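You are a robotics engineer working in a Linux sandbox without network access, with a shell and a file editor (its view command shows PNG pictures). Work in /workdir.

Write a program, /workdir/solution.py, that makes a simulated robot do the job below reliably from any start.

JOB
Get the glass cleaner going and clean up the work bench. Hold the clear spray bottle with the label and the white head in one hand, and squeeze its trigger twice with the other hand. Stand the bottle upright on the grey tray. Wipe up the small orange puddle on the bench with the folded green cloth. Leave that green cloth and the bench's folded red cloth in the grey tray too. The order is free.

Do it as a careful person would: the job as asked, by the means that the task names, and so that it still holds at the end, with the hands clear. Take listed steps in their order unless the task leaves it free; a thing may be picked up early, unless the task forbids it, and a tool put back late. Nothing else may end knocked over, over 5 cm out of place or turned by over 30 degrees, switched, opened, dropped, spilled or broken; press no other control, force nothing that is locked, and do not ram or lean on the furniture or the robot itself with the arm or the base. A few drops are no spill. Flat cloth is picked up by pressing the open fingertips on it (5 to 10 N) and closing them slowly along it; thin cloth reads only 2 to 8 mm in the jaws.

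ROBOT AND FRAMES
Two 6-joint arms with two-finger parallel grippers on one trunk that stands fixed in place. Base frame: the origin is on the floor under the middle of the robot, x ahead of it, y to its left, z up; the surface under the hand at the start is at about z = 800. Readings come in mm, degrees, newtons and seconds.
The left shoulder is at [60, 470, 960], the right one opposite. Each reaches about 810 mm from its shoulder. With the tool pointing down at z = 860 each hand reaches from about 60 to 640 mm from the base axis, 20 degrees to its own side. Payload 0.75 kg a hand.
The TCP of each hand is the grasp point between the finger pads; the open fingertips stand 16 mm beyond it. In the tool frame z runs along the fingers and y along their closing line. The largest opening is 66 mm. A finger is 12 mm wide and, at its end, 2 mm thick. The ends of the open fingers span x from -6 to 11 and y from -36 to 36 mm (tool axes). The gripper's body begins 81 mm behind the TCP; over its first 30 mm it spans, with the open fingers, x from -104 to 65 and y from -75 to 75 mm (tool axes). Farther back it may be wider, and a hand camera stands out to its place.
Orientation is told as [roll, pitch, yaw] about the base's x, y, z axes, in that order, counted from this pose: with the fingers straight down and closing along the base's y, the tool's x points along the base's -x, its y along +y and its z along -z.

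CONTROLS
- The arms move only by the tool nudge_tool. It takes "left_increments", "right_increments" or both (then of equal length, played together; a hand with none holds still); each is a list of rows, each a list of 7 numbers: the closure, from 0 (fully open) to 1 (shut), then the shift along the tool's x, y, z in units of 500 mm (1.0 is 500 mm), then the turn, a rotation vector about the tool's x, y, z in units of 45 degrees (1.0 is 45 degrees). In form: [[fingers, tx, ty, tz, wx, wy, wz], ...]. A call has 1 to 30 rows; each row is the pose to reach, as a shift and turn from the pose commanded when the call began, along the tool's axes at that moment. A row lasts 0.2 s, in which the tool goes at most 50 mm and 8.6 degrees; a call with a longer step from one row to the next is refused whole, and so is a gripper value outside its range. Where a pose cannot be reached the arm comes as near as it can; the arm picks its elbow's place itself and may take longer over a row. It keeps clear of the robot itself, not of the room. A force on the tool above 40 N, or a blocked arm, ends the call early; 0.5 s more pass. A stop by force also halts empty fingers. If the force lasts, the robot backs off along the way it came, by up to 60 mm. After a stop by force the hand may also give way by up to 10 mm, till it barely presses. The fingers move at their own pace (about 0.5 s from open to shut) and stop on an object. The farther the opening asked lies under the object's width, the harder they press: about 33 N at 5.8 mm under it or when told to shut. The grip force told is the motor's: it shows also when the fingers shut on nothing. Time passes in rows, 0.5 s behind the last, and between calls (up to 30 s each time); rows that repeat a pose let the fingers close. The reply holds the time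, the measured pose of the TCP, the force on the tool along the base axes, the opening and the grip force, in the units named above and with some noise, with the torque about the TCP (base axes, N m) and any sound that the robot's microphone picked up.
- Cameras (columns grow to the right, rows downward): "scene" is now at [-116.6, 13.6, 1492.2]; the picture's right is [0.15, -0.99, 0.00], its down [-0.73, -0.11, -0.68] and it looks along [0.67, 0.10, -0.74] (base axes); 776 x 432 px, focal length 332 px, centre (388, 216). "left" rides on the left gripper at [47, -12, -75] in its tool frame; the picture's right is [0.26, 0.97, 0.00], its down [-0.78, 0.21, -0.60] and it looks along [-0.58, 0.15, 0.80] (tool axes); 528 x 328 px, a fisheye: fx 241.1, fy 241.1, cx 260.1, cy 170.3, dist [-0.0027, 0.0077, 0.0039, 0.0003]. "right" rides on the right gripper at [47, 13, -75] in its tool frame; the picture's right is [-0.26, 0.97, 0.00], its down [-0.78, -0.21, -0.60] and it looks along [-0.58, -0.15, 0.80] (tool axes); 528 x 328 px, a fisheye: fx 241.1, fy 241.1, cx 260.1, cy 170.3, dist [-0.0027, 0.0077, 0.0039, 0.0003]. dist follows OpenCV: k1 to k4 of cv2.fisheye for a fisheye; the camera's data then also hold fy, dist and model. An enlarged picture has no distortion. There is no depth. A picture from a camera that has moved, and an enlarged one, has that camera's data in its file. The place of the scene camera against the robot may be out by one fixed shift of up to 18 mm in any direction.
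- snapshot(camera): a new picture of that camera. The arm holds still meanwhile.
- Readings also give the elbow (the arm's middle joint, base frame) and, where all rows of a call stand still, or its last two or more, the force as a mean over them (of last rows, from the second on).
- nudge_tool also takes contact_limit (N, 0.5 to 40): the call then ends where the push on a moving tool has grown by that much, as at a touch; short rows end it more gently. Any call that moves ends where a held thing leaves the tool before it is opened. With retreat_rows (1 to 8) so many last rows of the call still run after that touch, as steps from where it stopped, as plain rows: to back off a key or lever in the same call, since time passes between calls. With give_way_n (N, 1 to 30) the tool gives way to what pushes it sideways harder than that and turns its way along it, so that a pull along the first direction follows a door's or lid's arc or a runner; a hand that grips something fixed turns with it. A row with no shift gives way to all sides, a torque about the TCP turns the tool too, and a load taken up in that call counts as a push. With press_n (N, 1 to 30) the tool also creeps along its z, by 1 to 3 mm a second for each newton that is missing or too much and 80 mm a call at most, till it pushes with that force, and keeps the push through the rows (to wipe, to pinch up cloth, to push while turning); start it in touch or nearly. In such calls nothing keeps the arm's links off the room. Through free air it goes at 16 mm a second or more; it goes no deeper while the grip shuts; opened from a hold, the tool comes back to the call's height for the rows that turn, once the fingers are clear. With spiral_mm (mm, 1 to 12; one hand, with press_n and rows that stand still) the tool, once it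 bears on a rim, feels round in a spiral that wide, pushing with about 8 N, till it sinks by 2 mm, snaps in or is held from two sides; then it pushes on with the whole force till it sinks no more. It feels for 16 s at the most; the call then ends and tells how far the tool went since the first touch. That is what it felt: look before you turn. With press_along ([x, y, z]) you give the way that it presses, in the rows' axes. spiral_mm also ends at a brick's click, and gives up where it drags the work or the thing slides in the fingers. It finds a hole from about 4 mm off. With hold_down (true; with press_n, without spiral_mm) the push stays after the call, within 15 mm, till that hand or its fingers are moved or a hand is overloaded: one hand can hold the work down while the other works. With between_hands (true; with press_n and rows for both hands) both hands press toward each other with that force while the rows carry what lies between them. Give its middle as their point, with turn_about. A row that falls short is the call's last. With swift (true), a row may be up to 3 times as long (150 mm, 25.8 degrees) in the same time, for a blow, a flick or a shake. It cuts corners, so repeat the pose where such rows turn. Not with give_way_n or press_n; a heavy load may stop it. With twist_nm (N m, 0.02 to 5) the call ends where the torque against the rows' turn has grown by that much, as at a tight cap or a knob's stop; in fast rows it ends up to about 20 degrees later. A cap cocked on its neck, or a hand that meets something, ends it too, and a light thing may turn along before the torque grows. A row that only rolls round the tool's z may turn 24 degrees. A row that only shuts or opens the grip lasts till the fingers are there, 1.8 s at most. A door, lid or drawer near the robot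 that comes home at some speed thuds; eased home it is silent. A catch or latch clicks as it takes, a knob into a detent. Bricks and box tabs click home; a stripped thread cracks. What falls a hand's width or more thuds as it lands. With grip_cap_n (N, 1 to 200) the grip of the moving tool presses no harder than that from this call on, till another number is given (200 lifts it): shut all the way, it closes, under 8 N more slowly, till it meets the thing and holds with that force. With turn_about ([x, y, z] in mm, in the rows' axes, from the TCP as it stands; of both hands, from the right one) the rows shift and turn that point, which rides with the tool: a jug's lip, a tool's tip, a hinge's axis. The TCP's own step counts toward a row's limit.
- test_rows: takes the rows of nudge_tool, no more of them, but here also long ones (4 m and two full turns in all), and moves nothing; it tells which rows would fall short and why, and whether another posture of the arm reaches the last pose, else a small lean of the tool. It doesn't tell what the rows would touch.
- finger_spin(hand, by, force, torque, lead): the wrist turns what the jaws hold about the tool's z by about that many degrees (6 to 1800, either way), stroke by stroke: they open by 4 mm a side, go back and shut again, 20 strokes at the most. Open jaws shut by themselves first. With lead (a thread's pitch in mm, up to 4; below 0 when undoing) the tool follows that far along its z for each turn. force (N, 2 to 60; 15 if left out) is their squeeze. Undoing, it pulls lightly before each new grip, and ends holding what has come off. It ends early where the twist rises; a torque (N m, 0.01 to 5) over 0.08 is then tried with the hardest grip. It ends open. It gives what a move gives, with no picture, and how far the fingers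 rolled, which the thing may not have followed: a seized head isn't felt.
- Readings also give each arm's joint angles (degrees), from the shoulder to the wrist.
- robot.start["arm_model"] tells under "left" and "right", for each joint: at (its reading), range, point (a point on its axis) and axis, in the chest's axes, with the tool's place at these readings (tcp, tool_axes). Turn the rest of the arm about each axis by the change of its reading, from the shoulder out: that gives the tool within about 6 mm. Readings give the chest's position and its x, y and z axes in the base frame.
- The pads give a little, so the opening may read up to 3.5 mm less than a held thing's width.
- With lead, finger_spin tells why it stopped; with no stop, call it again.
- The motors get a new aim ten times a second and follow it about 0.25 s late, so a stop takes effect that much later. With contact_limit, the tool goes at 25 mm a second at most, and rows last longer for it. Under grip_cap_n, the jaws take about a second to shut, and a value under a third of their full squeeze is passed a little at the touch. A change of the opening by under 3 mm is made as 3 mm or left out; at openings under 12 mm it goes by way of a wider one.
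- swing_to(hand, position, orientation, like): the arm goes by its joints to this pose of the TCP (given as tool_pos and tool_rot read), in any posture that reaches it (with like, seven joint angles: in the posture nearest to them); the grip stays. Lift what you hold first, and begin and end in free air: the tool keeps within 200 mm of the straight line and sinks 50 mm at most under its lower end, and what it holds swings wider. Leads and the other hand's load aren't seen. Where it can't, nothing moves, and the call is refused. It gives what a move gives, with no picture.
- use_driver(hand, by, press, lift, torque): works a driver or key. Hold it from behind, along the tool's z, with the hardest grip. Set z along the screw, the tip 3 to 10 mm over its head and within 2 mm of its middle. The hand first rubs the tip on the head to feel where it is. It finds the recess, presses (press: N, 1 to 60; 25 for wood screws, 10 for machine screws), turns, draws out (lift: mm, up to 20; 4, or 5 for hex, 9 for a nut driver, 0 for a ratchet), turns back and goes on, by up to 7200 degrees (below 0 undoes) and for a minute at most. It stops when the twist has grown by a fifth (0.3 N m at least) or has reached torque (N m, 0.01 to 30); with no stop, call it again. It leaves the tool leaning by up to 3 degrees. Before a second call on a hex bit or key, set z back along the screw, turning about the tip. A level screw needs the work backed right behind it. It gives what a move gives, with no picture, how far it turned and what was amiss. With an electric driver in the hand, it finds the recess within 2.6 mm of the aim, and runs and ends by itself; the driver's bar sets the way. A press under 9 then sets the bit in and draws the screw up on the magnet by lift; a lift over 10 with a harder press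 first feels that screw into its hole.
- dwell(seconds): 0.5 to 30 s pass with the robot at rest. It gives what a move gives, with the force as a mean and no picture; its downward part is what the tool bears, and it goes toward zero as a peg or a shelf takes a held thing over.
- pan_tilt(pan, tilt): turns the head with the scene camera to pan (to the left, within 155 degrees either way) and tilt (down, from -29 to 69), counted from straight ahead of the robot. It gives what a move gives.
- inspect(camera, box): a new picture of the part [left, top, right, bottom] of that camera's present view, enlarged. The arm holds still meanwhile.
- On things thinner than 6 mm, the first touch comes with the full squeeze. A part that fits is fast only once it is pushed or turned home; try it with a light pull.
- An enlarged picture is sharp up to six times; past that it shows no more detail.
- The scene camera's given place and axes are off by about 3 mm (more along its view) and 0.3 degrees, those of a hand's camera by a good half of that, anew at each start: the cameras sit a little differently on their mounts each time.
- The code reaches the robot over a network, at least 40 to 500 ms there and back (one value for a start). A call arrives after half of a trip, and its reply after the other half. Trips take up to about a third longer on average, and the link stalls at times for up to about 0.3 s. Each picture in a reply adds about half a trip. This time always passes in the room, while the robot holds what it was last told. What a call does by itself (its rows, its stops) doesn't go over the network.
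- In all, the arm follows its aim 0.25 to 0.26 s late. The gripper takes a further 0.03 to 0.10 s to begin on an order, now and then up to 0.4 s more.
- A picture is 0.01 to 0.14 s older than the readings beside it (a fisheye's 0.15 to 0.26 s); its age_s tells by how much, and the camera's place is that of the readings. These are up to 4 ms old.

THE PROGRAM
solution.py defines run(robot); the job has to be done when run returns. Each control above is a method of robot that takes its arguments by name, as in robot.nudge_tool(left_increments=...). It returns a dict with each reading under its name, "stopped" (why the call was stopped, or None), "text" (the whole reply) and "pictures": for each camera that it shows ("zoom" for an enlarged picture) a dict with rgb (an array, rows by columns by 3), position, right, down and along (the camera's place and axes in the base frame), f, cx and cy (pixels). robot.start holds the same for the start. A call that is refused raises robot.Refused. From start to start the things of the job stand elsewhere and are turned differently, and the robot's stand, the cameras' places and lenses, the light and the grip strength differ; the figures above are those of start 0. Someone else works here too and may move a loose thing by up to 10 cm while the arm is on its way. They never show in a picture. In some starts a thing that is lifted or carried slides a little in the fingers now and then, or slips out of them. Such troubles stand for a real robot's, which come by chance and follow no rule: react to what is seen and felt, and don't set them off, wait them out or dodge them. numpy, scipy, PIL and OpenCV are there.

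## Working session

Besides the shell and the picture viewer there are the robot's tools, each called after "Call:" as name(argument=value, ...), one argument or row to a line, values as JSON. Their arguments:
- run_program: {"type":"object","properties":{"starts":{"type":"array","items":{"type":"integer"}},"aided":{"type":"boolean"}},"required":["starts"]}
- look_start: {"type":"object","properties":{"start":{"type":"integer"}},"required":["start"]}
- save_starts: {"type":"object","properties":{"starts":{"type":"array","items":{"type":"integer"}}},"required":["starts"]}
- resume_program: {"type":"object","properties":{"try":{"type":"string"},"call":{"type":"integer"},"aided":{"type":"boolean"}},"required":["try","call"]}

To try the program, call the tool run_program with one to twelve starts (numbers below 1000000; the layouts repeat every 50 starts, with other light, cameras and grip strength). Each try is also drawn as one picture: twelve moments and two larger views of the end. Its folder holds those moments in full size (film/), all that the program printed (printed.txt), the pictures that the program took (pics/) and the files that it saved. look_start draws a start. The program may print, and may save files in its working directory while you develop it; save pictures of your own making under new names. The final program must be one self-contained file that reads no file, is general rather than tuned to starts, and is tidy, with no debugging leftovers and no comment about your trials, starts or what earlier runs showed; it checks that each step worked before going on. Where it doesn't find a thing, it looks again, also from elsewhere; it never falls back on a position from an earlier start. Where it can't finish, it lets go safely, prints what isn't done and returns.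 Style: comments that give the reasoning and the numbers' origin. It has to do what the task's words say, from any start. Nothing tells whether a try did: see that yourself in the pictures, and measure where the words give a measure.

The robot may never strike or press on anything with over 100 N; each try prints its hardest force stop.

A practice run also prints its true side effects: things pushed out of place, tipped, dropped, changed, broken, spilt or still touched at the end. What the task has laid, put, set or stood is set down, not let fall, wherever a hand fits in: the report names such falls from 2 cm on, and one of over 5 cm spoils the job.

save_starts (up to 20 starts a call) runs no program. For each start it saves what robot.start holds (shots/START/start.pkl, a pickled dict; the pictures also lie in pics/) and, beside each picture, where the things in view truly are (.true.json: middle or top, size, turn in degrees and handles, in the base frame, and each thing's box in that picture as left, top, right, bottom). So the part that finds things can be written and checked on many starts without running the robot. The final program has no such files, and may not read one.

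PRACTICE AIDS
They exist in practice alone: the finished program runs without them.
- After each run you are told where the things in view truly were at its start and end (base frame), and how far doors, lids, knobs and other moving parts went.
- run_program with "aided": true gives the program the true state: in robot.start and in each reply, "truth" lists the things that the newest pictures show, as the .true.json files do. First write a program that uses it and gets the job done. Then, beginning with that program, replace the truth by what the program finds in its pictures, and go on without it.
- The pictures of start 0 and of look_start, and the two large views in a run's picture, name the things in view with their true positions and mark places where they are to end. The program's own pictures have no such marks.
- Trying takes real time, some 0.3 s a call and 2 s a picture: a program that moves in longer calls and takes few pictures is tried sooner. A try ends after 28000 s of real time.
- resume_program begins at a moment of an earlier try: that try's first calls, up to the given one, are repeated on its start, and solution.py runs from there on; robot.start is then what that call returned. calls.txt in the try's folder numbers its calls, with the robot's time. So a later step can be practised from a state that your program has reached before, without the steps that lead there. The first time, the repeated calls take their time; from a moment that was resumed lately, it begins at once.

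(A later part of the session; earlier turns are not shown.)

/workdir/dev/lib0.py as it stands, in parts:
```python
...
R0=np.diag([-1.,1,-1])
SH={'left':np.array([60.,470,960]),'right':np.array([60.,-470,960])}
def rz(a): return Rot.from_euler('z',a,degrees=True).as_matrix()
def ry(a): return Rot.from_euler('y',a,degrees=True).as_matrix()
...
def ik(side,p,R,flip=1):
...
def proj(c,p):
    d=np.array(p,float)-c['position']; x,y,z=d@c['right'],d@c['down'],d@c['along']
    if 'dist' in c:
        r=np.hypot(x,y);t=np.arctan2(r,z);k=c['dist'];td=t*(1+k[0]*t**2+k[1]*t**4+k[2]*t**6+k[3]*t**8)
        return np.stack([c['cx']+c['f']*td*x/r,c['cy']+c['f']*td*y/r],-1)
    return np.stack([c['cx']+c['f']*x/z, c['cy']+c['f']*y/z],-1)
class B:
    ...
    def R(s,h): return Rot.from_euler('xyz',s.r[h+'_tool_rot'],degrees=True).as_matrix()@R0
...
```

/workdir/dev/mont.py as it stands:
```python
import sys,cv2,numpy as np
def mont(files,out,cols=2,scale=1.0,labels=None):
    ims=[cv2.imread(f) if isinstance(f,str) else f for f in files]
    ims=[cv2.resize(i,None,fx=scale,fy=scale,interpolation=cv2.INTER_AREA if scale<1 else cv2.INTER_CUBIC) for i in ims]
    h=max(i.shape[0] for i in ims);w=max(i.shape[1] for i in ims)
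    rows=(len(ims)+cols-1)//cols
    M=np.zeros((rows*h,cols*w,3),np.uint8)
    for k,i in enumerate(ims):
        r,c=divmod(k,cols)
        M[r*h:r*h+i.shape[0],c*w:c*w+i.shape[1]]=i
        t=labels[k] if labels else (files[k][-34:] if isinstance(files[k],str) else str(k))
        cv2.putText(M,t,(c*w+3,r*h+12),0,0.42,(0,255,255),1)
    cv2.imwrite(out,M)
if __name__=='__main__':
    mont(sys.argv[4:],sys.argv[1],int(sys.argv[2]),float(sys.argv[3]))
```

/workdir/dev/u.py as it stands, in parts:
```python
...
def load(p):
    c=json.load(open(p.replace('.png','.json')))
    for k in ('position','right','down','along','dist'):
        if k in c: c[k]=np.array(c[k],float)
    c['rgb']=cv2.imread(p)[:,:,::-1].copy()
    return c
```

Call:
run_program(
  starts=[0,1,2],
  aided=true,
)

```text
start 0: the program ran to its end; ended at 44 s after 46 calls; force stops 0; side effects: bench spray is still touched; picture: runs/004_start0/film.png
truly, at the start (base frame, mm): labelled spray bottle middle [480.0, 0.0, 882.0], turned -90.0 degrees; labelled spray trigger middle [480.0, 25.0, 974.0], turned to -0.0 degrees (shut 0.0, open 22.0); tray middle [367.0, 265.0, 808.0], turned -100.0 degrees; cleaning cloth middle [504.0, -153.0, 809.0], its own corners [[445.0, -54.0, 802.0], [444.0, -70.0, 807.0], [429.0, -69.0, 810.0], [454.0, -58.0, 816.0]], 29% lying open; cleaning cloth middle [569.0, 119.0, 806.0], its own corners [[516.0, 191.0, 802.0], [512.0, 180.0, 802.0], [512.0, 182.0, 806.0], [521.0, 189.0, 807.0]], 27% lying open; labelled spray head middle [480.0, 6.0, 906.0], turned -90.0 degrees; worn scouring pad middle [640.0, -735.0, 805.0]; cleaning cloth middle [642.0, -512.0, 802.0], its own corners [[482.0, -368.0, 801.0], [497.0, -650.0, 801.0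], [784.0, -646.0, 804.0], [770.0, -364.0, 801.0]], 100% lying open; top right drawer middle [440.0, -585.0, 667.0], slid to 0.0 (shut 0.0, open 400.0)
truly, at the end (base frame, mm): labelled spray bottle middle [390.0, -4.0, 925.0], turned -129.0 degrees; labelled spray trigger middle [413.0, 20.0, 1015.0], turned to -0.0 degrees (shut 0.0, open 22.0); tray middle [367.0, 265.0, 808.0], turned -100.0 degrees; cleaning cloth middle [504.0, -153.0, 809.0], its own corners [[445.0, -54.0, 802.0], [444.0, -70.0, 807.0], [429.0, -69.0, 810.0], [454.0, -58.0, 816.0]], 29% lying open; cleaning cloth middle [569.0, 119.0, 806.0], its own corners [[516.0, 191.0, 802.0], [512.0, 180.0, 802.0], [512.0, 182.0, 806.0], [521.0, 189.0, 807.0]], 27% lying open; labelled spray head middle [396.0, 2.0, 949.0], turned -129.0 degrees
truly, parts that move: labelled spray trigger turns from 0 (shut) to 22 (open) degrees: -0 at the start, -0 to -0 on the way, -0 at the end; top right drawer slides from 0 (shut) to 400 (open) mm: 0 at the start, 0 to 0 on the way, 0 at the end; top left drawer slides from 0 (shut) to 400 (open) mm: 0 at the start, 0 to 0 on the way, 0 at the end; hand wash bottle pump slides from 0 (shut) to 13 (open) mm: -0 at the start, -0 to -0 on the way, -0 at the end
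swing right [ 20.  28.   0.  95. -93. -65.  61.]
6 swung r t 10.1 [476.9, -125.4, 976.7] [3.0, -74.4, 86.9] F [-15.5, -2.8, 1.7] w 66.0 0.0
10 pre r t 13.5 [481.2, -76.0, 909.1] [0.1, -75.0, 90.0] F [6.2, 1.9, 1.3] w 66.0 0.0
13 in r t 16.1 [476.5, 1.7, 888.5] [0.2, -74.4, 90.0] F [-13.5, -11.8, 5.3] w 66.0 0.1
   TRUE  ([480.0, 0.0, 882.0], -90.0, 0) ([480.0, 21.0, 991.0], -0.0, [-1.0, 0.0, 0.0])
16 closed r t 18.6 [477.9, 2.8, 889.2] [-0.7, -74.8, 90.5] F [-4.3, -3.5, 1.8] w 40.6 31.9
   TRUE  ([472.0, -2.0, 882.0], -87.0, 1) ([469.0, 18.0, 991.0], -0.0, [-1.0, -0.06, -0.01])
18 lift r t 20.1 [475.7, 1.4, 896.3] [6.3, -73.2, 83.8] F [14.4, 8.7, -11.4] w 40.6 31.9
   TRUE  ([470.0, -4.0, 890.0], -87.0, 2) ([471.0, 19.0, 998.0], -0.0, [-1.0, -0.06, 0.02])
22 shown r t 23.9 [400.1, 0.2, 927.9] [1.8, -75.4, 48.0] F [7.8, 11.4, -5.2] w 40.6 32.0
   TRUE  ([392.0, -2.0, 923.0], -127.0, 2) ([400.0, 13.0, 1033.0], -0.0, [-0.8, 0.6, -0.02])
swing left [ 76.  -4.   0. 132.  62. -45. -45.]
25 swung l t 27.9 [283.9, 86.7, 1043.9] [-1.6, -79.9, -35.3] F [1.4, -0.2, 6.6] w 66.0 0.1
28 pre l t 30.3 [339.1, 44.6, 1011.6] [2.1, -80.0, -39.2] F [-6.5, 11.2, 2.4] w 66.0 0.0
31 pre l t 31.7 [361.9, 28.2, 1007.5] [-0.8, -80.0, -35.9] F [-6.9, 12.0, 2.6] w 66.0 0.1
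33 in l t 33.6 [391.8, 4.5, 1003.9] [-0.8, -80.5, -36.3] F [-13.8, 17.4, 3.9] w 66.0 0.1
   TRUE  ([401.0, -11.0, 923.0], -130.0, 5) ([417.0, -4.0, 1032.0], -0.0, [-0.76, 0.64, 0.07])
37 squeezed l t 36.3 [391.7, 1.3, 1003.2] [1.1, -80.3, -37.9] F [-10.5, 20.4, 3.4] w 25.5 33.2
37  r t 36.3 [409.7, -9.2, 927.6] [10.2, -75.1, 37.8] F [8.4, -0.5, -6.7] w 40.6 31.9
   TRUE  ([401.0, -12.0, 922.0], -129.0, 7) ([413.0, -10.0, 1032.0], -0.0, [-0.78, 0.62, 0.08])
40 open l t 38.4 [389.6, -1.5, 1000.6] [-2.0, -80.3, -35.7] F [-3.2, -0.9, 4.1] w 65.3 0.0
   TRUE  ([396.0, -8.0, 923.0], -130.0, 3) ([415.0, 4.0, 1032.0], -0.0, [-0.76, 0.64, 0.06])
41 squeezed l t 40.4 [394.0, 1.7, 1000.1] [1.4, -80.1, -38.1] F [-5.5, 11.4, 4.8] w 27.6 32.1
41  r t 40.4 [401.0, -2.7, 928.3] [4.4, -75.4, 45.1] F [2.6, 1.9, -7.3] w 40.3 30.7
   TRUE  ([392.0, -6.0, 923.0], -128.0, 5) ([403.0, 2.0, 1033.0], -0.0, [-0.79, 0.62, 0.04])
44 open l t 42.5 [390.2, -2.0, 998.2] [-2.6, -79.9, -35.1] F [-0.9, -5.3, 3.3] w 65.8 0.0
   TRUE  ([392.0, -5.0, 925.0], -129.0, 5) ([414.0, 15.0, 1032.0], -0.0, [-0.77, 0.63, 0.03])
   TRUE  ([390.0, -4.0, 925.0], -129.0, 5) ([411.0, 17.0, 1032.0], -0.0, [-0.78, 0.63, 0.02])
real 57.46012210845947

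start 1: the program ran to its end; ended at 50 s after 47 calls; force stops 7, the hardest at 53 N; side effects: bench spray tipped; bench tray is still touched; picture: runs/004_start1/film.png
truly, at the start (base frame, mm): labelled spray bottle middle [480.0, -50.0, 882.0], turned -90.0 degrees; labelled spray trigger middle [480.0, -25.0, 974.0], turned to -0.0 degrees (shut 0.0, open 22.0); tray middle [347.0, 148.0, 808.0], turned -94.0 degrees; cleaning cloth middle [504.0, -203.0, 809.0], its own corners [[445.0, -104.0, 802.0], [444.0, -120.0, 807.0], [429.0, -119.0, 810.0], [454.0, -108.0, 816.0]], 29% lying open; cleaning cloth middle [569.0, 69.0, 806.0], its own corners [[516.0, 141.0, 802.0], [512.0, 130.0, 802.0], [512.0, 132.0, 806.0], [521.0, 139.0, 807.0]], 27% lying open; labelled spray head middle [480.0, -44.0, 906.0], turned -90.0 degrees; top left drawer middle [440.0, 335.0, 667.0], slid to 0.0 (shut 0.0, open 400.0)
truly, at the end (base frame, mm): labelled spray bottle middle [559.0, 79.0, 823.0], turned 172.0 degrees; labelled spray trigger middle [593.0, 167.0, 811.0], turned to -0.0 degrees (shut 0.0, open 22.0); tray middle [384.0, 147.0, 808.0], turned -88.0 degrees; cleaning cloth middle [504.0, -203.0, 809.0], its own corners [[445.0, -104.0, 802.0], [444.0, -120.0, 807.0], [429.0, -119.0, 810.0], [454.0, -108.0, 816.0]], 29% lying open; cleaning cloth middle [637.0, 64.0, 806.0], its own corners [[580.0, 132.0, 801.0], [578.0, 121.0, 801.0], [578.0, 123.0, 803.0], [586.0, 132.0, 808.0]], 27% lying open; labelled spray head middle [567.0, 102.0, 820.0], turned 172.0 degrees; top left drawer middle [440.0, 335.0, 667.0], slid to 0.0 (shut 0.0, open 400.0); squeegee middle [640.0, 440.0, 812.0], turned -2.0 degrees
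truly, parts that move: labelled spray trigger turns from 0 (shut) to 22 (open) degrees: -0 at the start, -0 to -0 on the way, -0 at the end; top left drawer slides from 0 (shut) to 400 (open) mm: 0 at the start, 0 to 0 on the way, 0 at the end
(the readings are from after the stop); the commanded pose is now the measured one'}
  # 32 nudge_tool stopped in row 3 (left hand): the force on the tool passed its limit at 53 N (the readings are from after the stop); the commanded pose is now the measured one {'stops so far': '6, the hardest at 53 N', 'stopped in row 3 (left hand)': 'the force on the tool passed its limit at 53 N (the readings are from after the stop); the commanded pose is now the measured one'}
32 pre l t 36.4 [443.9, 166.9, 860.6] [-77.5, -78.2, 70.3] F [4.8, -3.4, -0.2] w 66.0 0.1
  # 34 nudge_tool stopped in row 6 (left hand): the force on the tool passed its limit at 40 N (the readings are from after the stop); the commanded pose is now the measured one {'stops so far': '7, the hardest at 53 N', 'stopped in row 6 (left hand)': 'the force on the tool passed its limit at 40 N (the readings are from after the stop); the commanded pose is now the measured one'}
34 in l t 38.5 [463.4, 167.0, 861.4] [-80.7, -78.1, 73.8] F [7.9, -6.6, -4.3] w 66.0 0.0
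   TRUE  ([559.0, 79.0, 823.0], 172.0, 90) ([592.0, 184.0, 813.0], -0.0, [-0.49, 0.07, -0.87])
  # 38 nudge_tool None {'stops so far': '7, the hardest at 53 N'}
38 squeezed l t 41.6 [461.9, 165.3, 861.4] [-79.2, -78.7, 72.6] F [-3.3, 7.8, 3.3] w 0.0 22.7
38  r t 41.6 [399.4, -15.4, 926.7] [-0.5, -75.2, 50.0] F [0.4, 0.0, -0.2] w 0.0 23.3
   TRUE  ([559.0, 79.0, 823.0], 172.0, 90) ([592.0, 184.0, 813.0], -0.0, [-0.49, 0.07, -0.87])
  # 41 nudge_tool None {'stops so far': '7, the hardest at 53 N'}
41 open l t 43.9 [461.5, 164.2, 860.7] [-79.7, -77.9, 72.5] F [4.8, -8.2, -2.3] w 66.0 0.1
   TRUE  ([559.0, 79.0, 823.0], 172.0, 90) ([592.0, 184.0, 813.0], -0.0, [-0.49, 0.07, -0.87])
  # 42 nudge_tool None {'stops so far': '7, the hardest at 53 N'}
42 squeezed l t 46.0 [461.4, 164.6, 860.7] [-78.8, -78.3, 71.9] F [-0.9, 4.4, 1.4] w 0.0 22.6
42  r t 46.0 [399.4, -15.3, 926.8] [-0.5, -75.2, 50.0] F [0.6, -0.8, -0.7] w 0.0 22.8
   TRUE  ([559.0, 79.0, 823.0], 172.0, 90) ([592.0, 184.0, 813.0], -0.0, [-0.49, 0.07, -0.87])
  # 45 nudge_tool None {'stops so far': '7, the hardest at 53 N'}
45 open l t 48.4 [460.5, 164.0, 861.0] [-79.3, -78.4, 72.1] F [3.2, -7.9, -1.9] w 65.7 0.0
   TRUE  ([559.0, 79.0, 823.0], 172.0, 90) ([592.0, 184.0, 813.0], -0.0, [-0.49, 0.07, -0.87])
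  # 46 nudge_tool None {'stops so far': '7, the hardest at 53 N'}
   TRUE  ([559.0, 79.0, 823.0], 172.0, 90) ([592.0, 184.0, 813.0], -0.0, [-0.49, 0.07, -0.87])
real 69.31272149085999

start 2: the program ran to its end; ended at 41 s after 48 calls; force stops 0; side effects: bench spray is still touched; picture: runs/004_start2/film.png
truly, at the start (base frame, mm): labelled spray bottle middle [480.0, 100.0, 882.0], turned -90.0 degrees; labelled spray trigger middle [480.0, 125.0, 974.0], turned to -0.0 degrees (shut 0.0, open 22.0); tray middle [358.0, 259.0, 808.0], turned 178.0 degrees; cleaning cloth middle [504.0, -53.0, 809.0], its own corners [[445.0, 46.0, 802.0], [444.0, 30.0, 807.0], [429.0, 31.0, 810.0], [454.0, 42.0, 816.0]], 29% lying open; cleaning cloth middle [569.0, 219.0, 806.0], its own corners [[516.0, 291.0, 802.0], [512.0, 280.0, 802.0], [512.0, 282.0, 806.0], [521.0, 289.0, 807.0]], 27% lying open; labelled spray head middle [480.0, 106.0, 906.0], turned -90.0 degrees
truly, at the end (base frame, mm): labelled spray bottle middle [398.0, 21.0, 924.0], turned -136.0 degrees; labelled spray trigger middle [417.0, 39.0, 1016.0], turned to -0.0 degrees (shut 0.0, open 22.0); tray middle [358.0, 259.0, 808.0], turned 178.0 degrees; cleaning cloth middle [504.0, -53.0, 809.0], its own corners [[445.0, 46.0, 802.0], [444.0, 30.0, 807.0], [429.0, 31.0, 810.0], [454.0, 42.0, 816.0]], 29% lying open; cleaning cloth middle [569.0, 219.0, 806.0], its own corners [[516.0, 291.0, 802.0], [512.0, 280.0, 802.0], [512.0, 282.0, 806.0], [521.0, 289.0, 807.0]], 27% lying open; labelled spray head middle [402.0, 25.0, 949.0], turned -136.0 degrees; hand mirror middle [810.0, -30.0, 806.0], turned -86.0 degrees
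truly, parts that move: labelled spray trigger turns from 0 (shut) to 22 (open) degrees: -0 at the start, -0 to -0 on the way, -0 at the end; top left drawer slides from 0 (shut) to 400 (open) mm: 0 at the start, 0 to 0 on the way, 0 at the end; hand wash bottle pump slides from 0 (shut) to 13 (open) mm: -0 at the start, -0 to -0 on the way, -0 at the end
swing right [ 31.  35.   0.  82. -90. -56.  67.]
6 swung r t 8.7 [477.0, -25.9, 975.3] [2.1, -74.2, 88.1] F [-16.1, -7.9, 1.7] w 65.9 0.0
9 pre r t 10.8 [479.9, 22.7, 910.3] [-0.9, -75.1, 90.8] F [-10.7, -9.0, 5.6] w 65.9 0.1
12 in r t 13.1 [482.0, 106.6, 888.3] [-0.6, -74.9, 90.6] F [-16.7, -17.8, 5.6] w 65.9 0.1
   TRUE  ([480.0, 100.0, 882.0], -90.0, 0) ([480.0, 121.0, 991.0], -0.0, [-1.0, 0.0, 0.0])
15 closed r t 15.2 [481.6, 108.0, 887.8] [0.3, -74.9, 89.7] F [-14.1, -13.5, 6.4] w 40.3 31.6
   TRUE  ([484.0, 100.0, 882.0], -93.0, 1) ([483.0, 120.0, 991.0], -0.0, [-1.0, 0.05, -0.01])
17 lift r t 16.5 [480.3, 106.4, 888.0] [5.5, -73.0, 84.8] F [15.9, 14.0, -11.7] w 40.3 31.3
   TRUE  ([482.0, 98.0, 883.0], -92.0, 2) ([484.0, 122.0, 991.0], -0.0, [-1.0, 0.04, 0.01])
21 shown r t 20.4 [398.4, 30.8, 933.7] [2.1, -76.0, 48.1] F [1.0, 2.8, 1.2] w 40.3 31.1
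   TRUE  ([397.0, 23.0, 926.0], -133.0, 1) ([410.0, 38.0, 1035.0], -0.0, [-0.73, 0.68, 0.0])
swing left [ 65. -12.   0. 140.  41. -34. -32.]
24 swung l t 23.9 [301.5, 123.5, 1046.8] [-1.4, -80.0, -42.0] F [3.2, 0.4, 6.7] w 65.9 0.0
28 pre l t 26.9 [352.9, 76.3, 1011.3] [0.8, -79.7, -43.7] F [-1.1, 1.8, -2.9] w 65.9 0.0
33 pre l t 29.6 [374.8, 55.5, 1007.0] [0.8, -79.8, -43.9] F [-8.0, 9.2, -0.3] w 65.9 0.0
35 in l t 31.1 [404.5, 32.4, 1006.7] [-1.2, -80.4, -41.1] F [-14.7, 16.7, 3.0] w 65.9 0.0
   TRUE  ([410.0, 14.0, 925.0], -135.0, 2) ([428.0, 25.0, 1034.0], -0.0, [-0.7, 0.71, 0.04])
39 squeezed l t 33.5 [404.1, 30.2, 1005.6] [0.5, -80.3, -42.7] F [-8.1, 16.7, 4.8] w 24.8 33.1
39  r t 33.5 [410.9, 21.3, 932.2] [10.5, -75.5, 37.7] F [3.2, -7.9, -1.3] w 40.7 32.4
   TRUE  ([410.0, 14.0, 923.0], -133.0, 9) ([417.0, 14.0, 1034.0], -0.0, [-0.74, 0.67, 0.05])
42 open l t 35.4 [400.5, 26.9, 1001.9] [-0.9, -79.7, -42.0] F [-8.7, 7.2, 1.5] w 65.5 0.1
   TRUE  ([406.0, 15.0, 924.0], -136.0, 2) ([423.0, 27.0, 1033.0], -0.0, [-0.7, 0.72, 0.03])
43 squeezed l t 37.3 [403.8, 29.6, 1002.6] [3.9, -79.8, -46.0] F [-6.4, 13.7, 2.9] w 27.4 32.8
43  r t 37.3 [405.1, 25.4, 932.0] [7.4, -75.6, 41.6] F [1.6, -5.1, -0.4] w 40.3 31.1
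   TRUE  ([403.0, 17.0, 923.0], -134.0, 7) ([410.0, 20.0, 1034.0], -0.0, [-0.72, 0.69, 0.03])
46 open l t 39.2 [400.1, 25.1, 1000.8] [-2.7, -79.8, -40.9] F [-6.5, 0.1, 0.2] w 65.5 0.1
   TRUE  ([404.0, 16.0, 924.0], -137.0, 1) ([422.0, 30.0, 1033.0], -0.0, [-0.68, 0.73, 0.02])
   TRUE  ([398.0, 21.0, 924.0], -136.0, 1) ([414.0, 37.0, 1033.0], -0.0, [-0.7, 0.72, 0.0])
real 59.70756697654724
```

```bash
cd /workdir; ls runs
```

```text
002_start0
003_start0
004_start0
004_start1
004_start2
```

```bash
cd /workdir; head -12 runs/004_start1/printed.txt | cut -c1-250; python3 dev/mont.py tmp/a.png 3 0.8 $(ls runs/004_start0/pics/*zoom.png); python3 dev/mont.py tmp/b.png 4 0.8 $(ls runs/004_start0/pics/*{left,right}.png | grep -v 000_); python3 dev/mont.py tmp/c.png 3 0.7 $(ls runs/004_start1/pics/*.png | tail -n +5 | head -9)
```

```text
swing right [ 14.  26.   0.  99. -95. -71.  58.]
6 swung r t 9.9 [478.5, -175.3, 978.7] [1.9, -74.6, 88.1] F [-7.8, -1.2, 2.9] w 66.0 0.1
9 pre r t 12.5 [480.1, -126.4, 909.6] [-0.8, -74.9, 90.7] F [-11.5, -5.1, 4.6] w 66.0 0.0
  # 12 nudge_tool None {'heard': 'click, thud'}
12 in r t 15.5 [481.3, -45.9, 887.6] [-1.6, -74.9, 91.5] F [-9.7, -6.8, 5.4] w 66.0 0.1
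   TRUE  ([466.0, 92.0, 827.0], 180.0, 88) ([485.0, 201.0, 817.0], -0.0, [-0.7, 0.06, -0.72])
15 closed r t 17.8 [481.1, -45.4, 885.7] [-0.1, -74.9, 90.0] F [-13.5, -6.9, 6.2] w 0.0 22.5
   TRUE  ([466.0, 92.0, 827.0], 180.0, 88) ([485.0, 201.0, 817.0], -0.0, [-0.7, 0.06, -0.72])
17 lift r t 19.5 [479.8, -45.6, 902.5] [5.7, -74.3, 84.6] F [10.7, 7.5, -7.9] w 0.0 22.8
   TRUE  ([466.0, 92.0, 827.0], 180.0, 88) ([485.0, 201.0, 817.0], -0.0, [-0.7, 0.06, -0.72])
20 shown r t 22.7 [400.1, -15.7, 925.5] [-1.0, -75.2, 50.5] F [8.2, 11.2, -7.3] w 0.0 22.7
   TRUE  ([466.0, 92.0, 827.0], 180.0, 88) ([485.0, 201.0, 817.0], -0.0, [-0.7, 0.06, -0.72])
```

View /workdir/tmp/a.png

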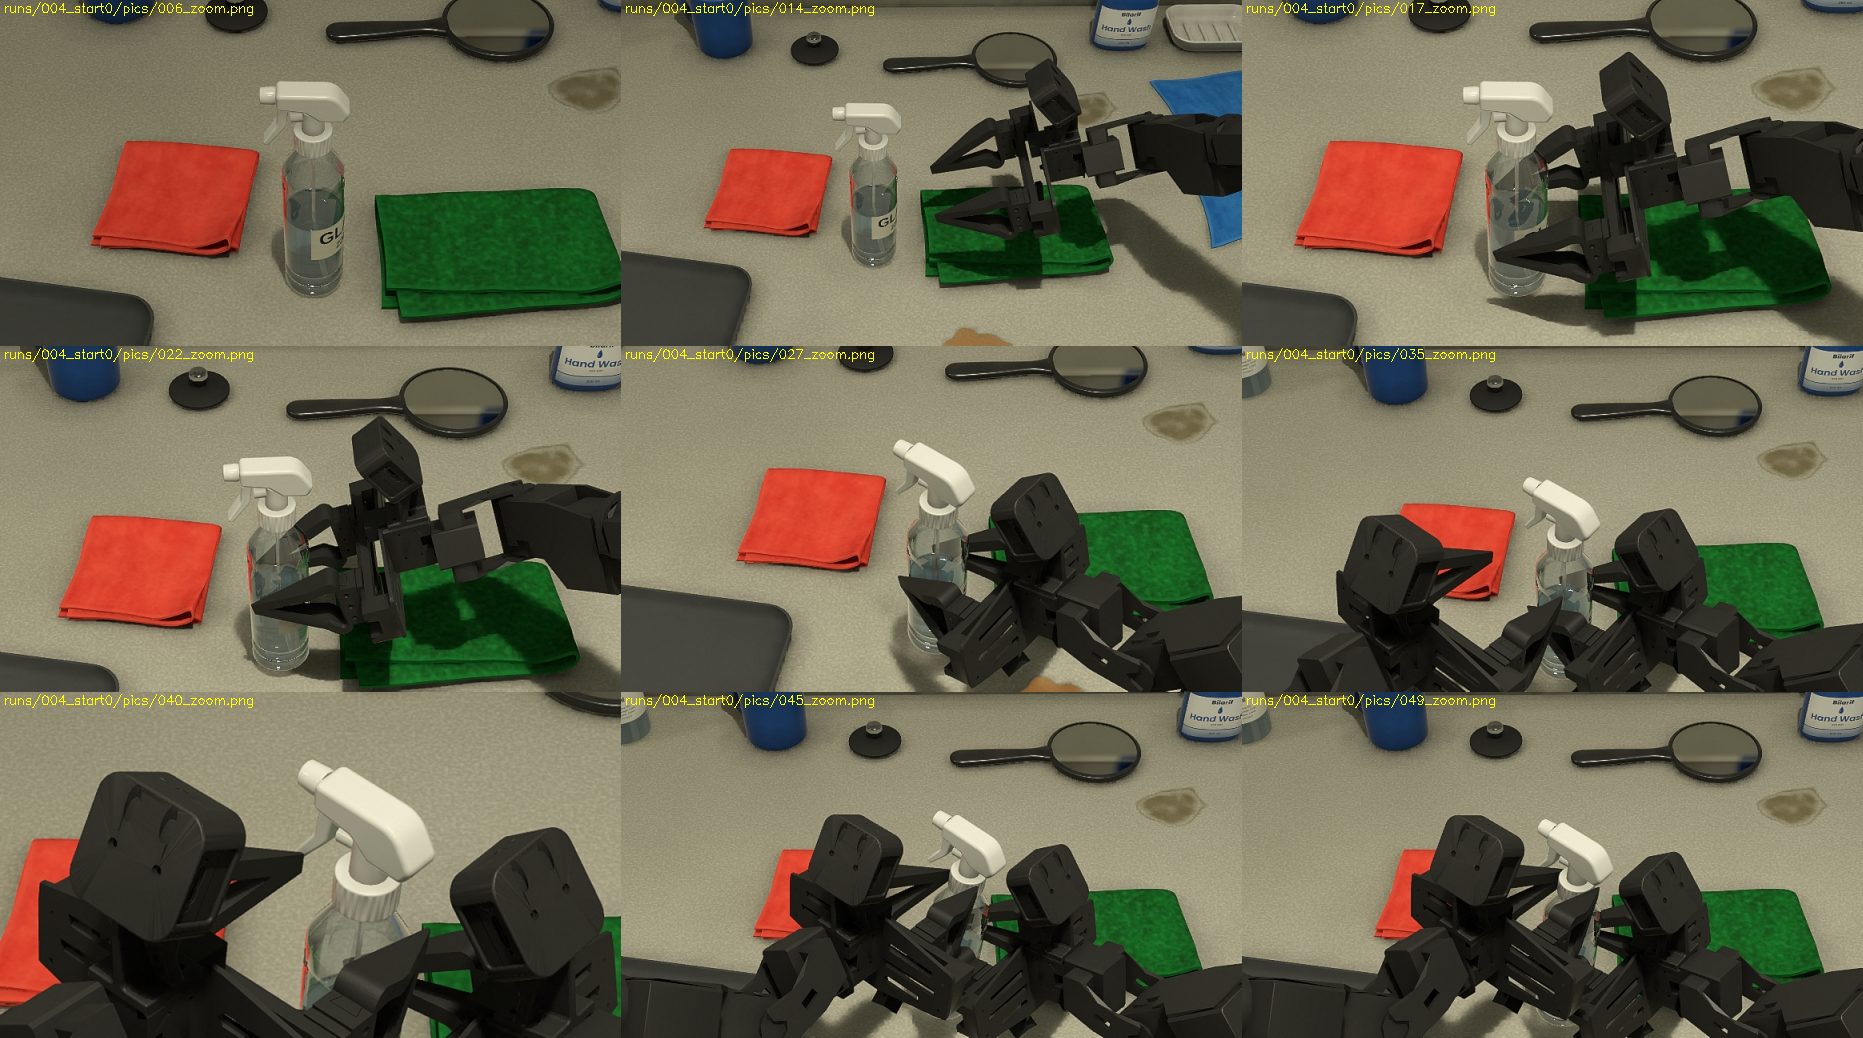

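View /workdir/tmp/b.png

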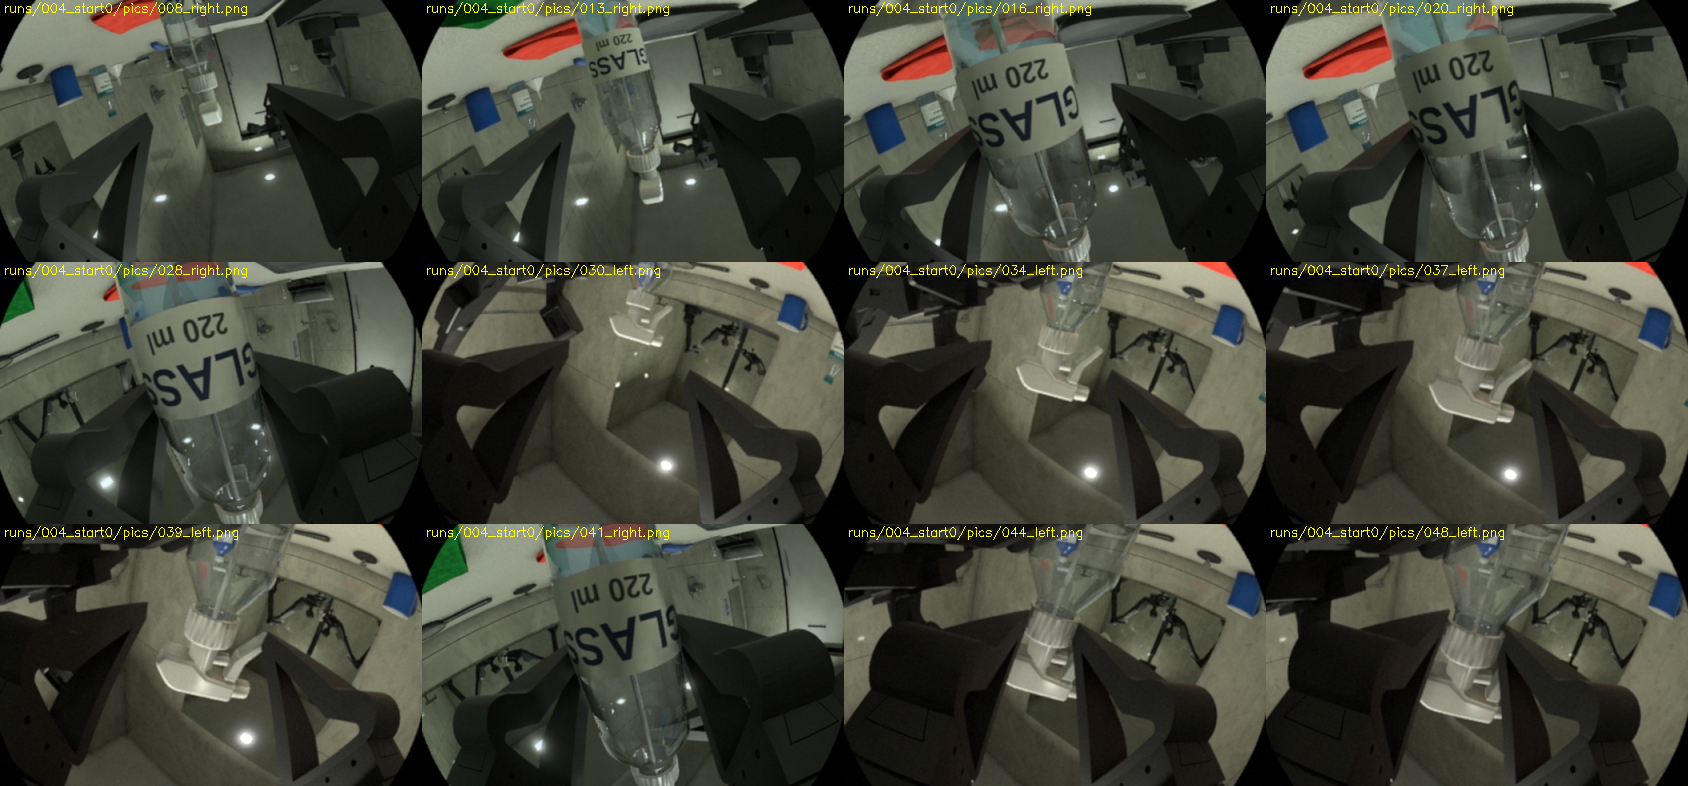

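View /workdir/tmp/c.png

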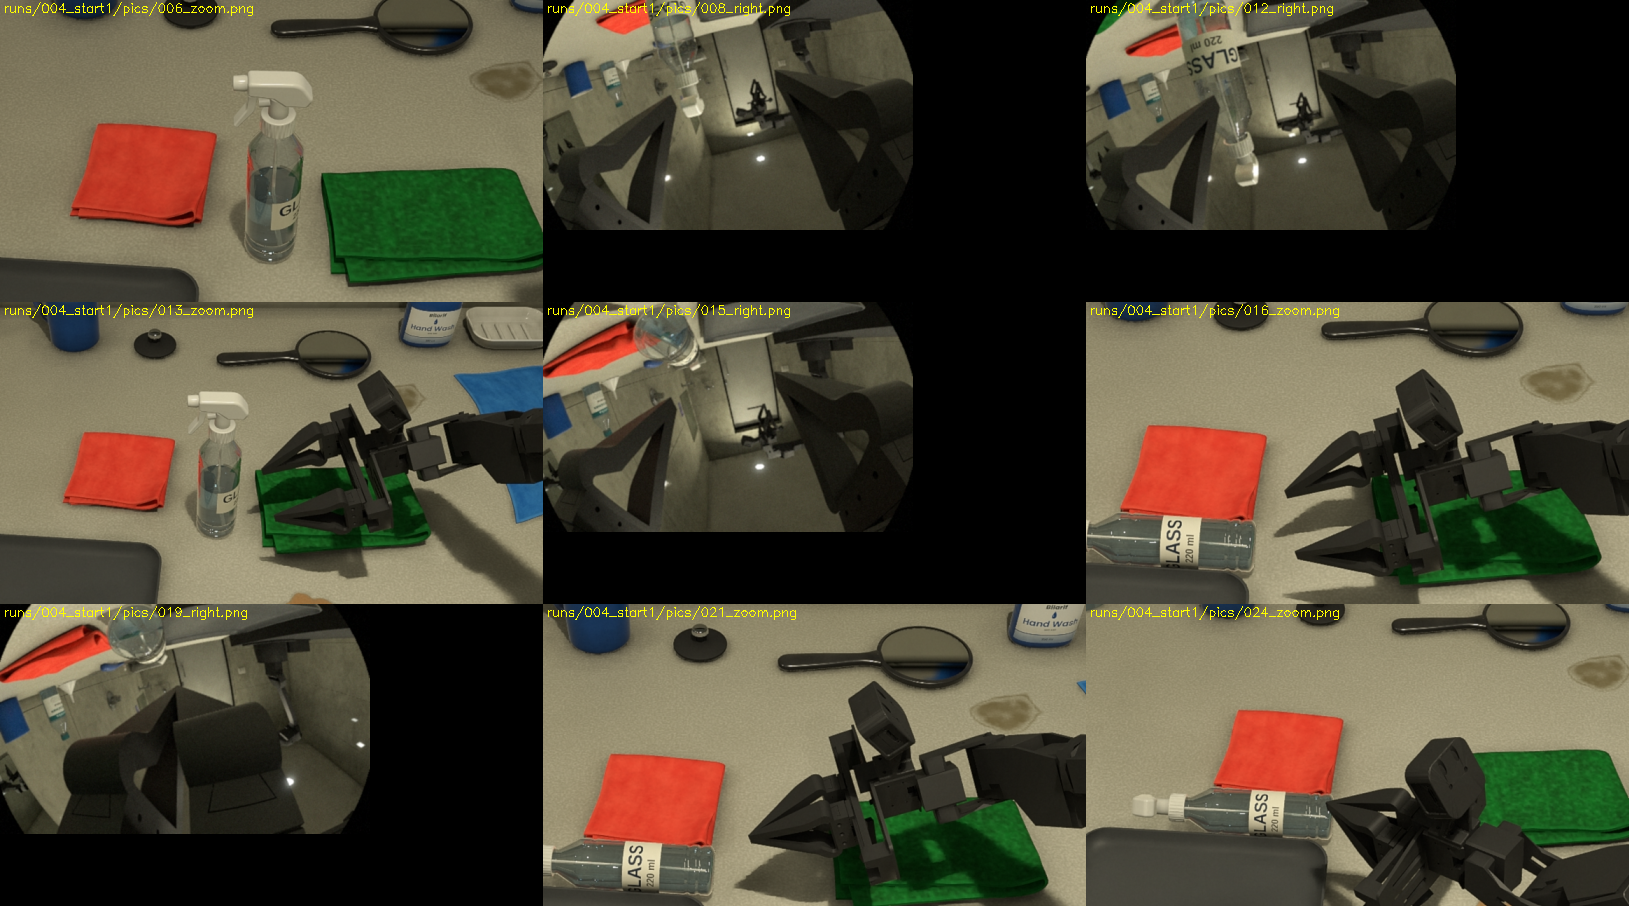

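```bash
cd /workdir; ls runs/004_start0; cat > dev/lag.py <<'E'
import sys; sys.path.insert(0,'dev')
from lib0 import *
np.set_printoptions(suppress=True,linewidth=200,precision=2)
def rx(a): return Rot.from_euler('x',a,degrees=True).as_matrix()
def jac(h,q):
    s=1 if h=='right' else -1
    A=rz(s*q[0]);o=SH[h];e=o+A@ry(q[1])@[60,0,300];F=A@ry(q[1]+q[3]-90);w=e+F@[300,0,0];G=F@rx(s*q[4]);H=G@ry(q[5]);p=w+H@[200,0,0]
    ax=[s*A[:,2],A[:,1],A[:,1],s*F[:,0],G[:,1],s*H[:,0]];pt=[o,o,e,w,w,w]
    return np.array([np.r_[np.cross(a,p-c)/1000,a] for a,c in zip(ax,pt)]).T
I=[0,1,3,4,5,6]
def ana(run,show=True):
    log=pickle.load(open(run+'/log.pkl','rb'));cmd={};out=[];last={}
    for n,name,k,r in log:
        for h in SH:
            act=False
            if name=='swing_to' and k['hand']==h: cmd[h]=(np.array(k['position']),Rot.from_euler('xyz',k['orientation'],degrees=True).as_matrix()@R0);act=True
            if name=='nudge_tool' and h+'_increments' in k and h in cmd:
                x=np.array(k[h+'_increments'][-1]);p,R=cmd[h];cmd[h]=(p+R@x[1:4]*500,R@Rot.from_rotvec(x[4:]*45,degrees=True).as_matrix());act=True
            if r['stopped']: return out
            if act:
                q=np.array(r[h+'_joint angles']);fl=np.sign(q[5]);qc=ik(h,*cmd[h],fl)
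                tau=jac(h,q).T@np.r_[r[h+'_ft_force'],r[h+'_wrist_torque']]
                dq=(q-last.get(h,q))[I];last[h]=q
                if show: print(n,h[0],'dq',dq.round(1),'e',(qc-q)[I],'tau',-tau,'dp',(cmd[h][0]-r[h+'_tool_pos']).round())
                out.append(((qc-q)[I],-tau,dq))
    return out
if __name__=='__main__':
    for i,r in enumerate(sys.argv[1:]):
        o=np.array(ana(r,i==0))
        for j in range(6):
            a=np.polyfit(o[:,0,j],o[:,1,j],1);print(r,j,a,np.std(np.polyval(a,o[:,0,j])-o[:,1,j]).round(2))
E
python3 dev/lag.py runs/004_start0 runs/004_start2; python3 -c "
import pickle
for n,name,k,r in pickle.load(open('runs/004_start0/log.pkl','rb'))[:16]: print(n,name,r.get('time_s'),round(r['real'],1))"
```

```text
calls.txt
film
film.png
log.pkl
pics
printed.txt
solution.py
6 r dq [0. 0. 0. 0. 0. 0.] e [-0.2  -0.26 -0.78  0.05 -0.47  0.05] tau [-3.76  1.15 -2.85  1.13  2.37 -0.05] dp [ 3. -0.  7.]
8 r dq [ 4.9 10.9 -4.8  6.3  3.5 -7.7] e [ 0.31 -0.29 -0.58  0.62  0.03 -0.4 ] tau [-2.68  1.92 -2.27  1.2   2.75  0.05] dp [2. 4. 7.]
9 r dq [ 0.6  0.4 -0.4  1.   0.4 -0.9] e [ 0.24 -0.69  0.11  0.54  0.15 -0.25] tau [ 0.55  1.81  0.93 -0.29  0.64  0.01] dp [0. 2. 7.]
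10 r dq [ 0.   0.   0.1 -0.3  0.1  0.4] e [ 0.17 -1.14  0.72  0.63  0.12 -0.4 ] tau [ 1.45  1.12  2.05 -1.   -0.44  0.  ] dp [-1.  1.  8.]
13 r dq [  8.3   7.7 -11.1   2.7   7.    3.6] e [ 0.15 -0.47 -0.54  0.97  0.19 -0.23] tau [-1.8   2.04 -2.19  1.11  2.79  0.13] dp [3. 3. 9.]
16 r dq [ 0.1  0.1 -0.1  0.8  0.2 -0.5] e [ 0.05 -0.57 -0.44  0.17 -0.01  0.27] tau [-0.73  0.77 -0.58  0.24  1.04  0.  ] dp [2. 2. 9.]
18 r dq [ 0.  -1.4  0.  -3.1  0.5  4.9] e [ 0.03 -3.16 -0.41  0.35 -0.08  0.27] tau [ 3.01 -5.81 -0.1  -0.19 -3.05 -0.06] dp [ 3.  3. 37.]
20 r dq [ 22.  -19.2  32.   95.4  20.1 -68.5] e [ 0.32 -2.96  0.02  1.3  -0.41 -0.68] tau [ 0.01 -5.46  0.27  0.06 -1.45  0.01] dp [ 1.  1. 30.]
21 r dq [ 0.3 -0.1  0.2  1.9 -0.2 -0.3] e [ 0.2  -2.75  0.26 -0.16 -0.66  0.51] tau [ 0.05 -5.89  0.07  0.12 -1.3   0.11] dp [-1.  2. 28.]
22 r dq [ 0.   0.   0.2 -0.9 -0.5  1.2] e [ 0.17 -2.5   0.21 -0.47 -0.47  0.29] tau [-0.22 -2.98  1.33  0.1  -0.75 -0.01] dp [-1.  2. 25.]
25 l dq [0. 0. 0. 0. 0. 0.] e [ 0.2  -0.16  0.16  0.09 -0.33 -0.2 ] tau [0.14 2.62 2.54 0.7  0.66 0.05] dp [-1.  0.  0.]
27 l dq [ -7.   13.2  -8.6 -10.6   2.1   8.5] e [-0.29 -0.09 -0.66 -0.87  0.1   0.32] tau [ 0.2   2.01 -1.9  -0.56  0.92 -0.05] dp [ 3. -3.  6.]
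28 l dq [-0.7  0.3 -1.  -1.6  0.5  0.7] e [-0.01 -0.28 -0.53 -0.19 -0.13  0.26] tau [ 0.57  2.01 -1.92 -0.59  0.88 -0.04] dp [ 2. -2.  7.]
31 l dq [-2.2  4.2 -5.4 -1.1  1.9  0.4] e [-0.12 -0.24 -0.49 -0.71 -0.09  0.57] tau [ 0.86  2.17 -1.99 -0.66  1.   -0.04] dp [ 2. -2.  6.]
33 l dq [-2.8  5.6 -7.7 -2.7  2.7  0.6] e [-0.15  0.22 -0.82 -0.09  0.26  0.07] tau [-0.09  3.42 -2.92 -0.74  1.26 -0.04] dp [ 3. -3.  3.]
37 l dq [ 0.5  0.5 -0.8  1.5  0.  -1.6] e [ 0.13  0.12 -0.68 -0.29 -0.    0.65] tau [ 1.84  3.01 -3.56 -0.75  1.36  0.24] dp [-0. -4.  4.]
40 l dq [-0.1  0.3  0.1 -1.8  0.4  2. ] e [-0.55 -0.57 -0.12  0.21 -0.14 -0.32] tau [-1.6   2.3   1.49  0.35  0.36 -0.05] dp [6. 3. 6.]
41 l dq [-0.2  0.1 -0.2  1.6 -0.3 -1.7] e [ 0.43 -0.27 -0.6  -0.1  -0.1   0.35] tau [ 1.23  2.95 -1.13 -0.48  0.88  0.02] dp [-2. -5.  7.]
44 l dq [ 0.2  0.1  0.1 -1.2  0.4  1.6] e [-0.56 -0.75 -0.04 -0.2  -0.24 -0.22] tau [-2.12  1.54  2.16  0.54 -0.1  -0.1 ] dp [5. 4. 9.]
45 l dq [  7.4 -13.1  17.7   6.7  -6.8  -2.3] e [ 0.39 -2.4   0.79  0.   -0.76  0.05] tau [-0.87 -3.56  1.46  0.67 -1.63  0.09] dp [-3.  4. 16.]
runs/004_start0 0 [ 1.72 -0.28] 1.5
runs/004_start0 1 [2.76 3.01] 0.67
runs/004_start0 2 [3.41 0.3 ] 0.99
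runs/004_start0 3 [0.45 0.01] 0.63
runs/004_start0 4 [2.56 0.8 ] 1.29
runs/004_start0 5 [0.04 0.01] 0.08
runs/004_start2 0 [ 2.12 -0.38] 1.48
runs/004_start2 1 [2.37 2.69] 0.97
runs/004_start2 2 [ 2.12 -0.36] 1.3
runs/004_start2 3 [0.52 0.06] 0.34
runs/004_start2 4 [2.61 0.91] 1.46
runs/004_start2 5 [ 0.08 -0.  ] 0.1
1 nudge_tool 2.1 1.4
2 nudge_tool 4.5 1.6
3 pan_tilt 5.7 0.8
4 snapshot None 0.8
5 inspect None 0.6
6 swing_to 10.1 2.7
7 snapshot None 0.8
8 nudge_tool 11.6 0.9
9 nudge_tool 12.7 0.8
10 nudge_tool 13.5 0.6
11 snapshot None 0.6
12 inspect None 0.5
13 nudge_tool 16.1 1.4
14 snapshot None 0.6
15 inspect None 0.5
16 nudge_tool 18.6 2.2
```

```bash
cd /workdir; cat > dev/camerr.py <<'E'
import sys; sys.path.insert(0,'dev')
from lib0 import *
from scipy.optimize import least_squares
np.set_printoptions(suppress=True,linewidth=200,precision=1)
for s in range(20):
    d=pickle.load(open(f'shots/{s}/start.pkl','rb'));c=d['pictures']['scene']
    im=c['rgb'].astype(float);r,g,b=im.transpose(2,0,1)
    T=json.load(open(f'shots/{s}/pics/000_scene.true.json'))['things']
    y0=[t for t in T if 'labelled' in t['name'] or t['name']=='cleaning cloth']
    y0=[t['centre'][1] for t in T if t['name']=='labelled spray bottle']
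    if not y0: continue
    y0=y0[0]
    X,Y=np.meshgrid(np.arange(250,700,2.),np.arange(-200,250,2.)+y0)
    uv=proj(c,np.stack([X,Y,X*0+800],-1)).astype(np.float32);m=cv2.remap(c['rgb'],uv[...,0],uv[...,1],1).astype(float);r,g,b=m.transpose(2,0,1)
    red=(r>2*g)&(r>60);pu=(r>1.2*g)&(g>1.35*b)&(X<430)&(r>50)
    print(s,y0,'red',red.sum(),X[red].mean().round(),(Y[red].mean()-y0).round(),'puddle',pu.sum(),X[pu].mean().round(),(Y[pu].mean()-y0).round())
E
python3 dev/camerr.py
```

```text
0 0.0 red 3799 560.0 117.0 puddle 600 341.0 -100.0
1 -50.0 red 3130 555.0 110.0 puddle 662 337.0 -101.0
2 100.0 red 3897 567.0 121.0 puddle 702 343.0 -98.0
3 100.0 red 3938 572.0 115.0 puddle 527 347.0 -105.0
4 -50.0 red 3791 563.0 125.0 puddle 691 341.0 -93.0
5 -50.0 red 3414 566.0 110.0 puddle 703 347.0 -101.0
6 100.0 red 3842 557.0 119.0 puddle 847 336.0 -99.0
7 50.0 red 3859 568.0 125.0 puddle 595 346.0 -96.0
8 -50.0 red 3684 551.0 119.0 puddle 759 334.0 -96.0
9 100.0 red 3970 571.0 123.0 puddle 587 346.0 -98.0
10 -50.0 red 3778 566.0 121.0 puddle 444 345.0 -95.0
11 -50.0 red 3788 556.0 116.0 puddle 779 337.0 -100.0
12 -50.0 red 3744 554.0 119.0 puddle 658 334.0 -97.0
13 -50.0 red 3099 564.0 112.0 puddle 769 343.0 -97.0
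14 -50.0 red 3901 561.0 111.0 puddle 791 340.0 -106.0
15 50.0 red 3883 566.0 118.0 puddle 771 343.0 -101.0
16 50.0 red 3987 573.0 114.0 puddle 677 349.0 -105.0
17 50.0 red 3766 567.0 120.0 puddle 391 343.0 -99.0
18 -50.0 red 3703 577.0 119.0 puddle 800 352.0 -96.0
19 50.0 red 3782 565.0 118.0 puddle 610 343.0 -101.0
```

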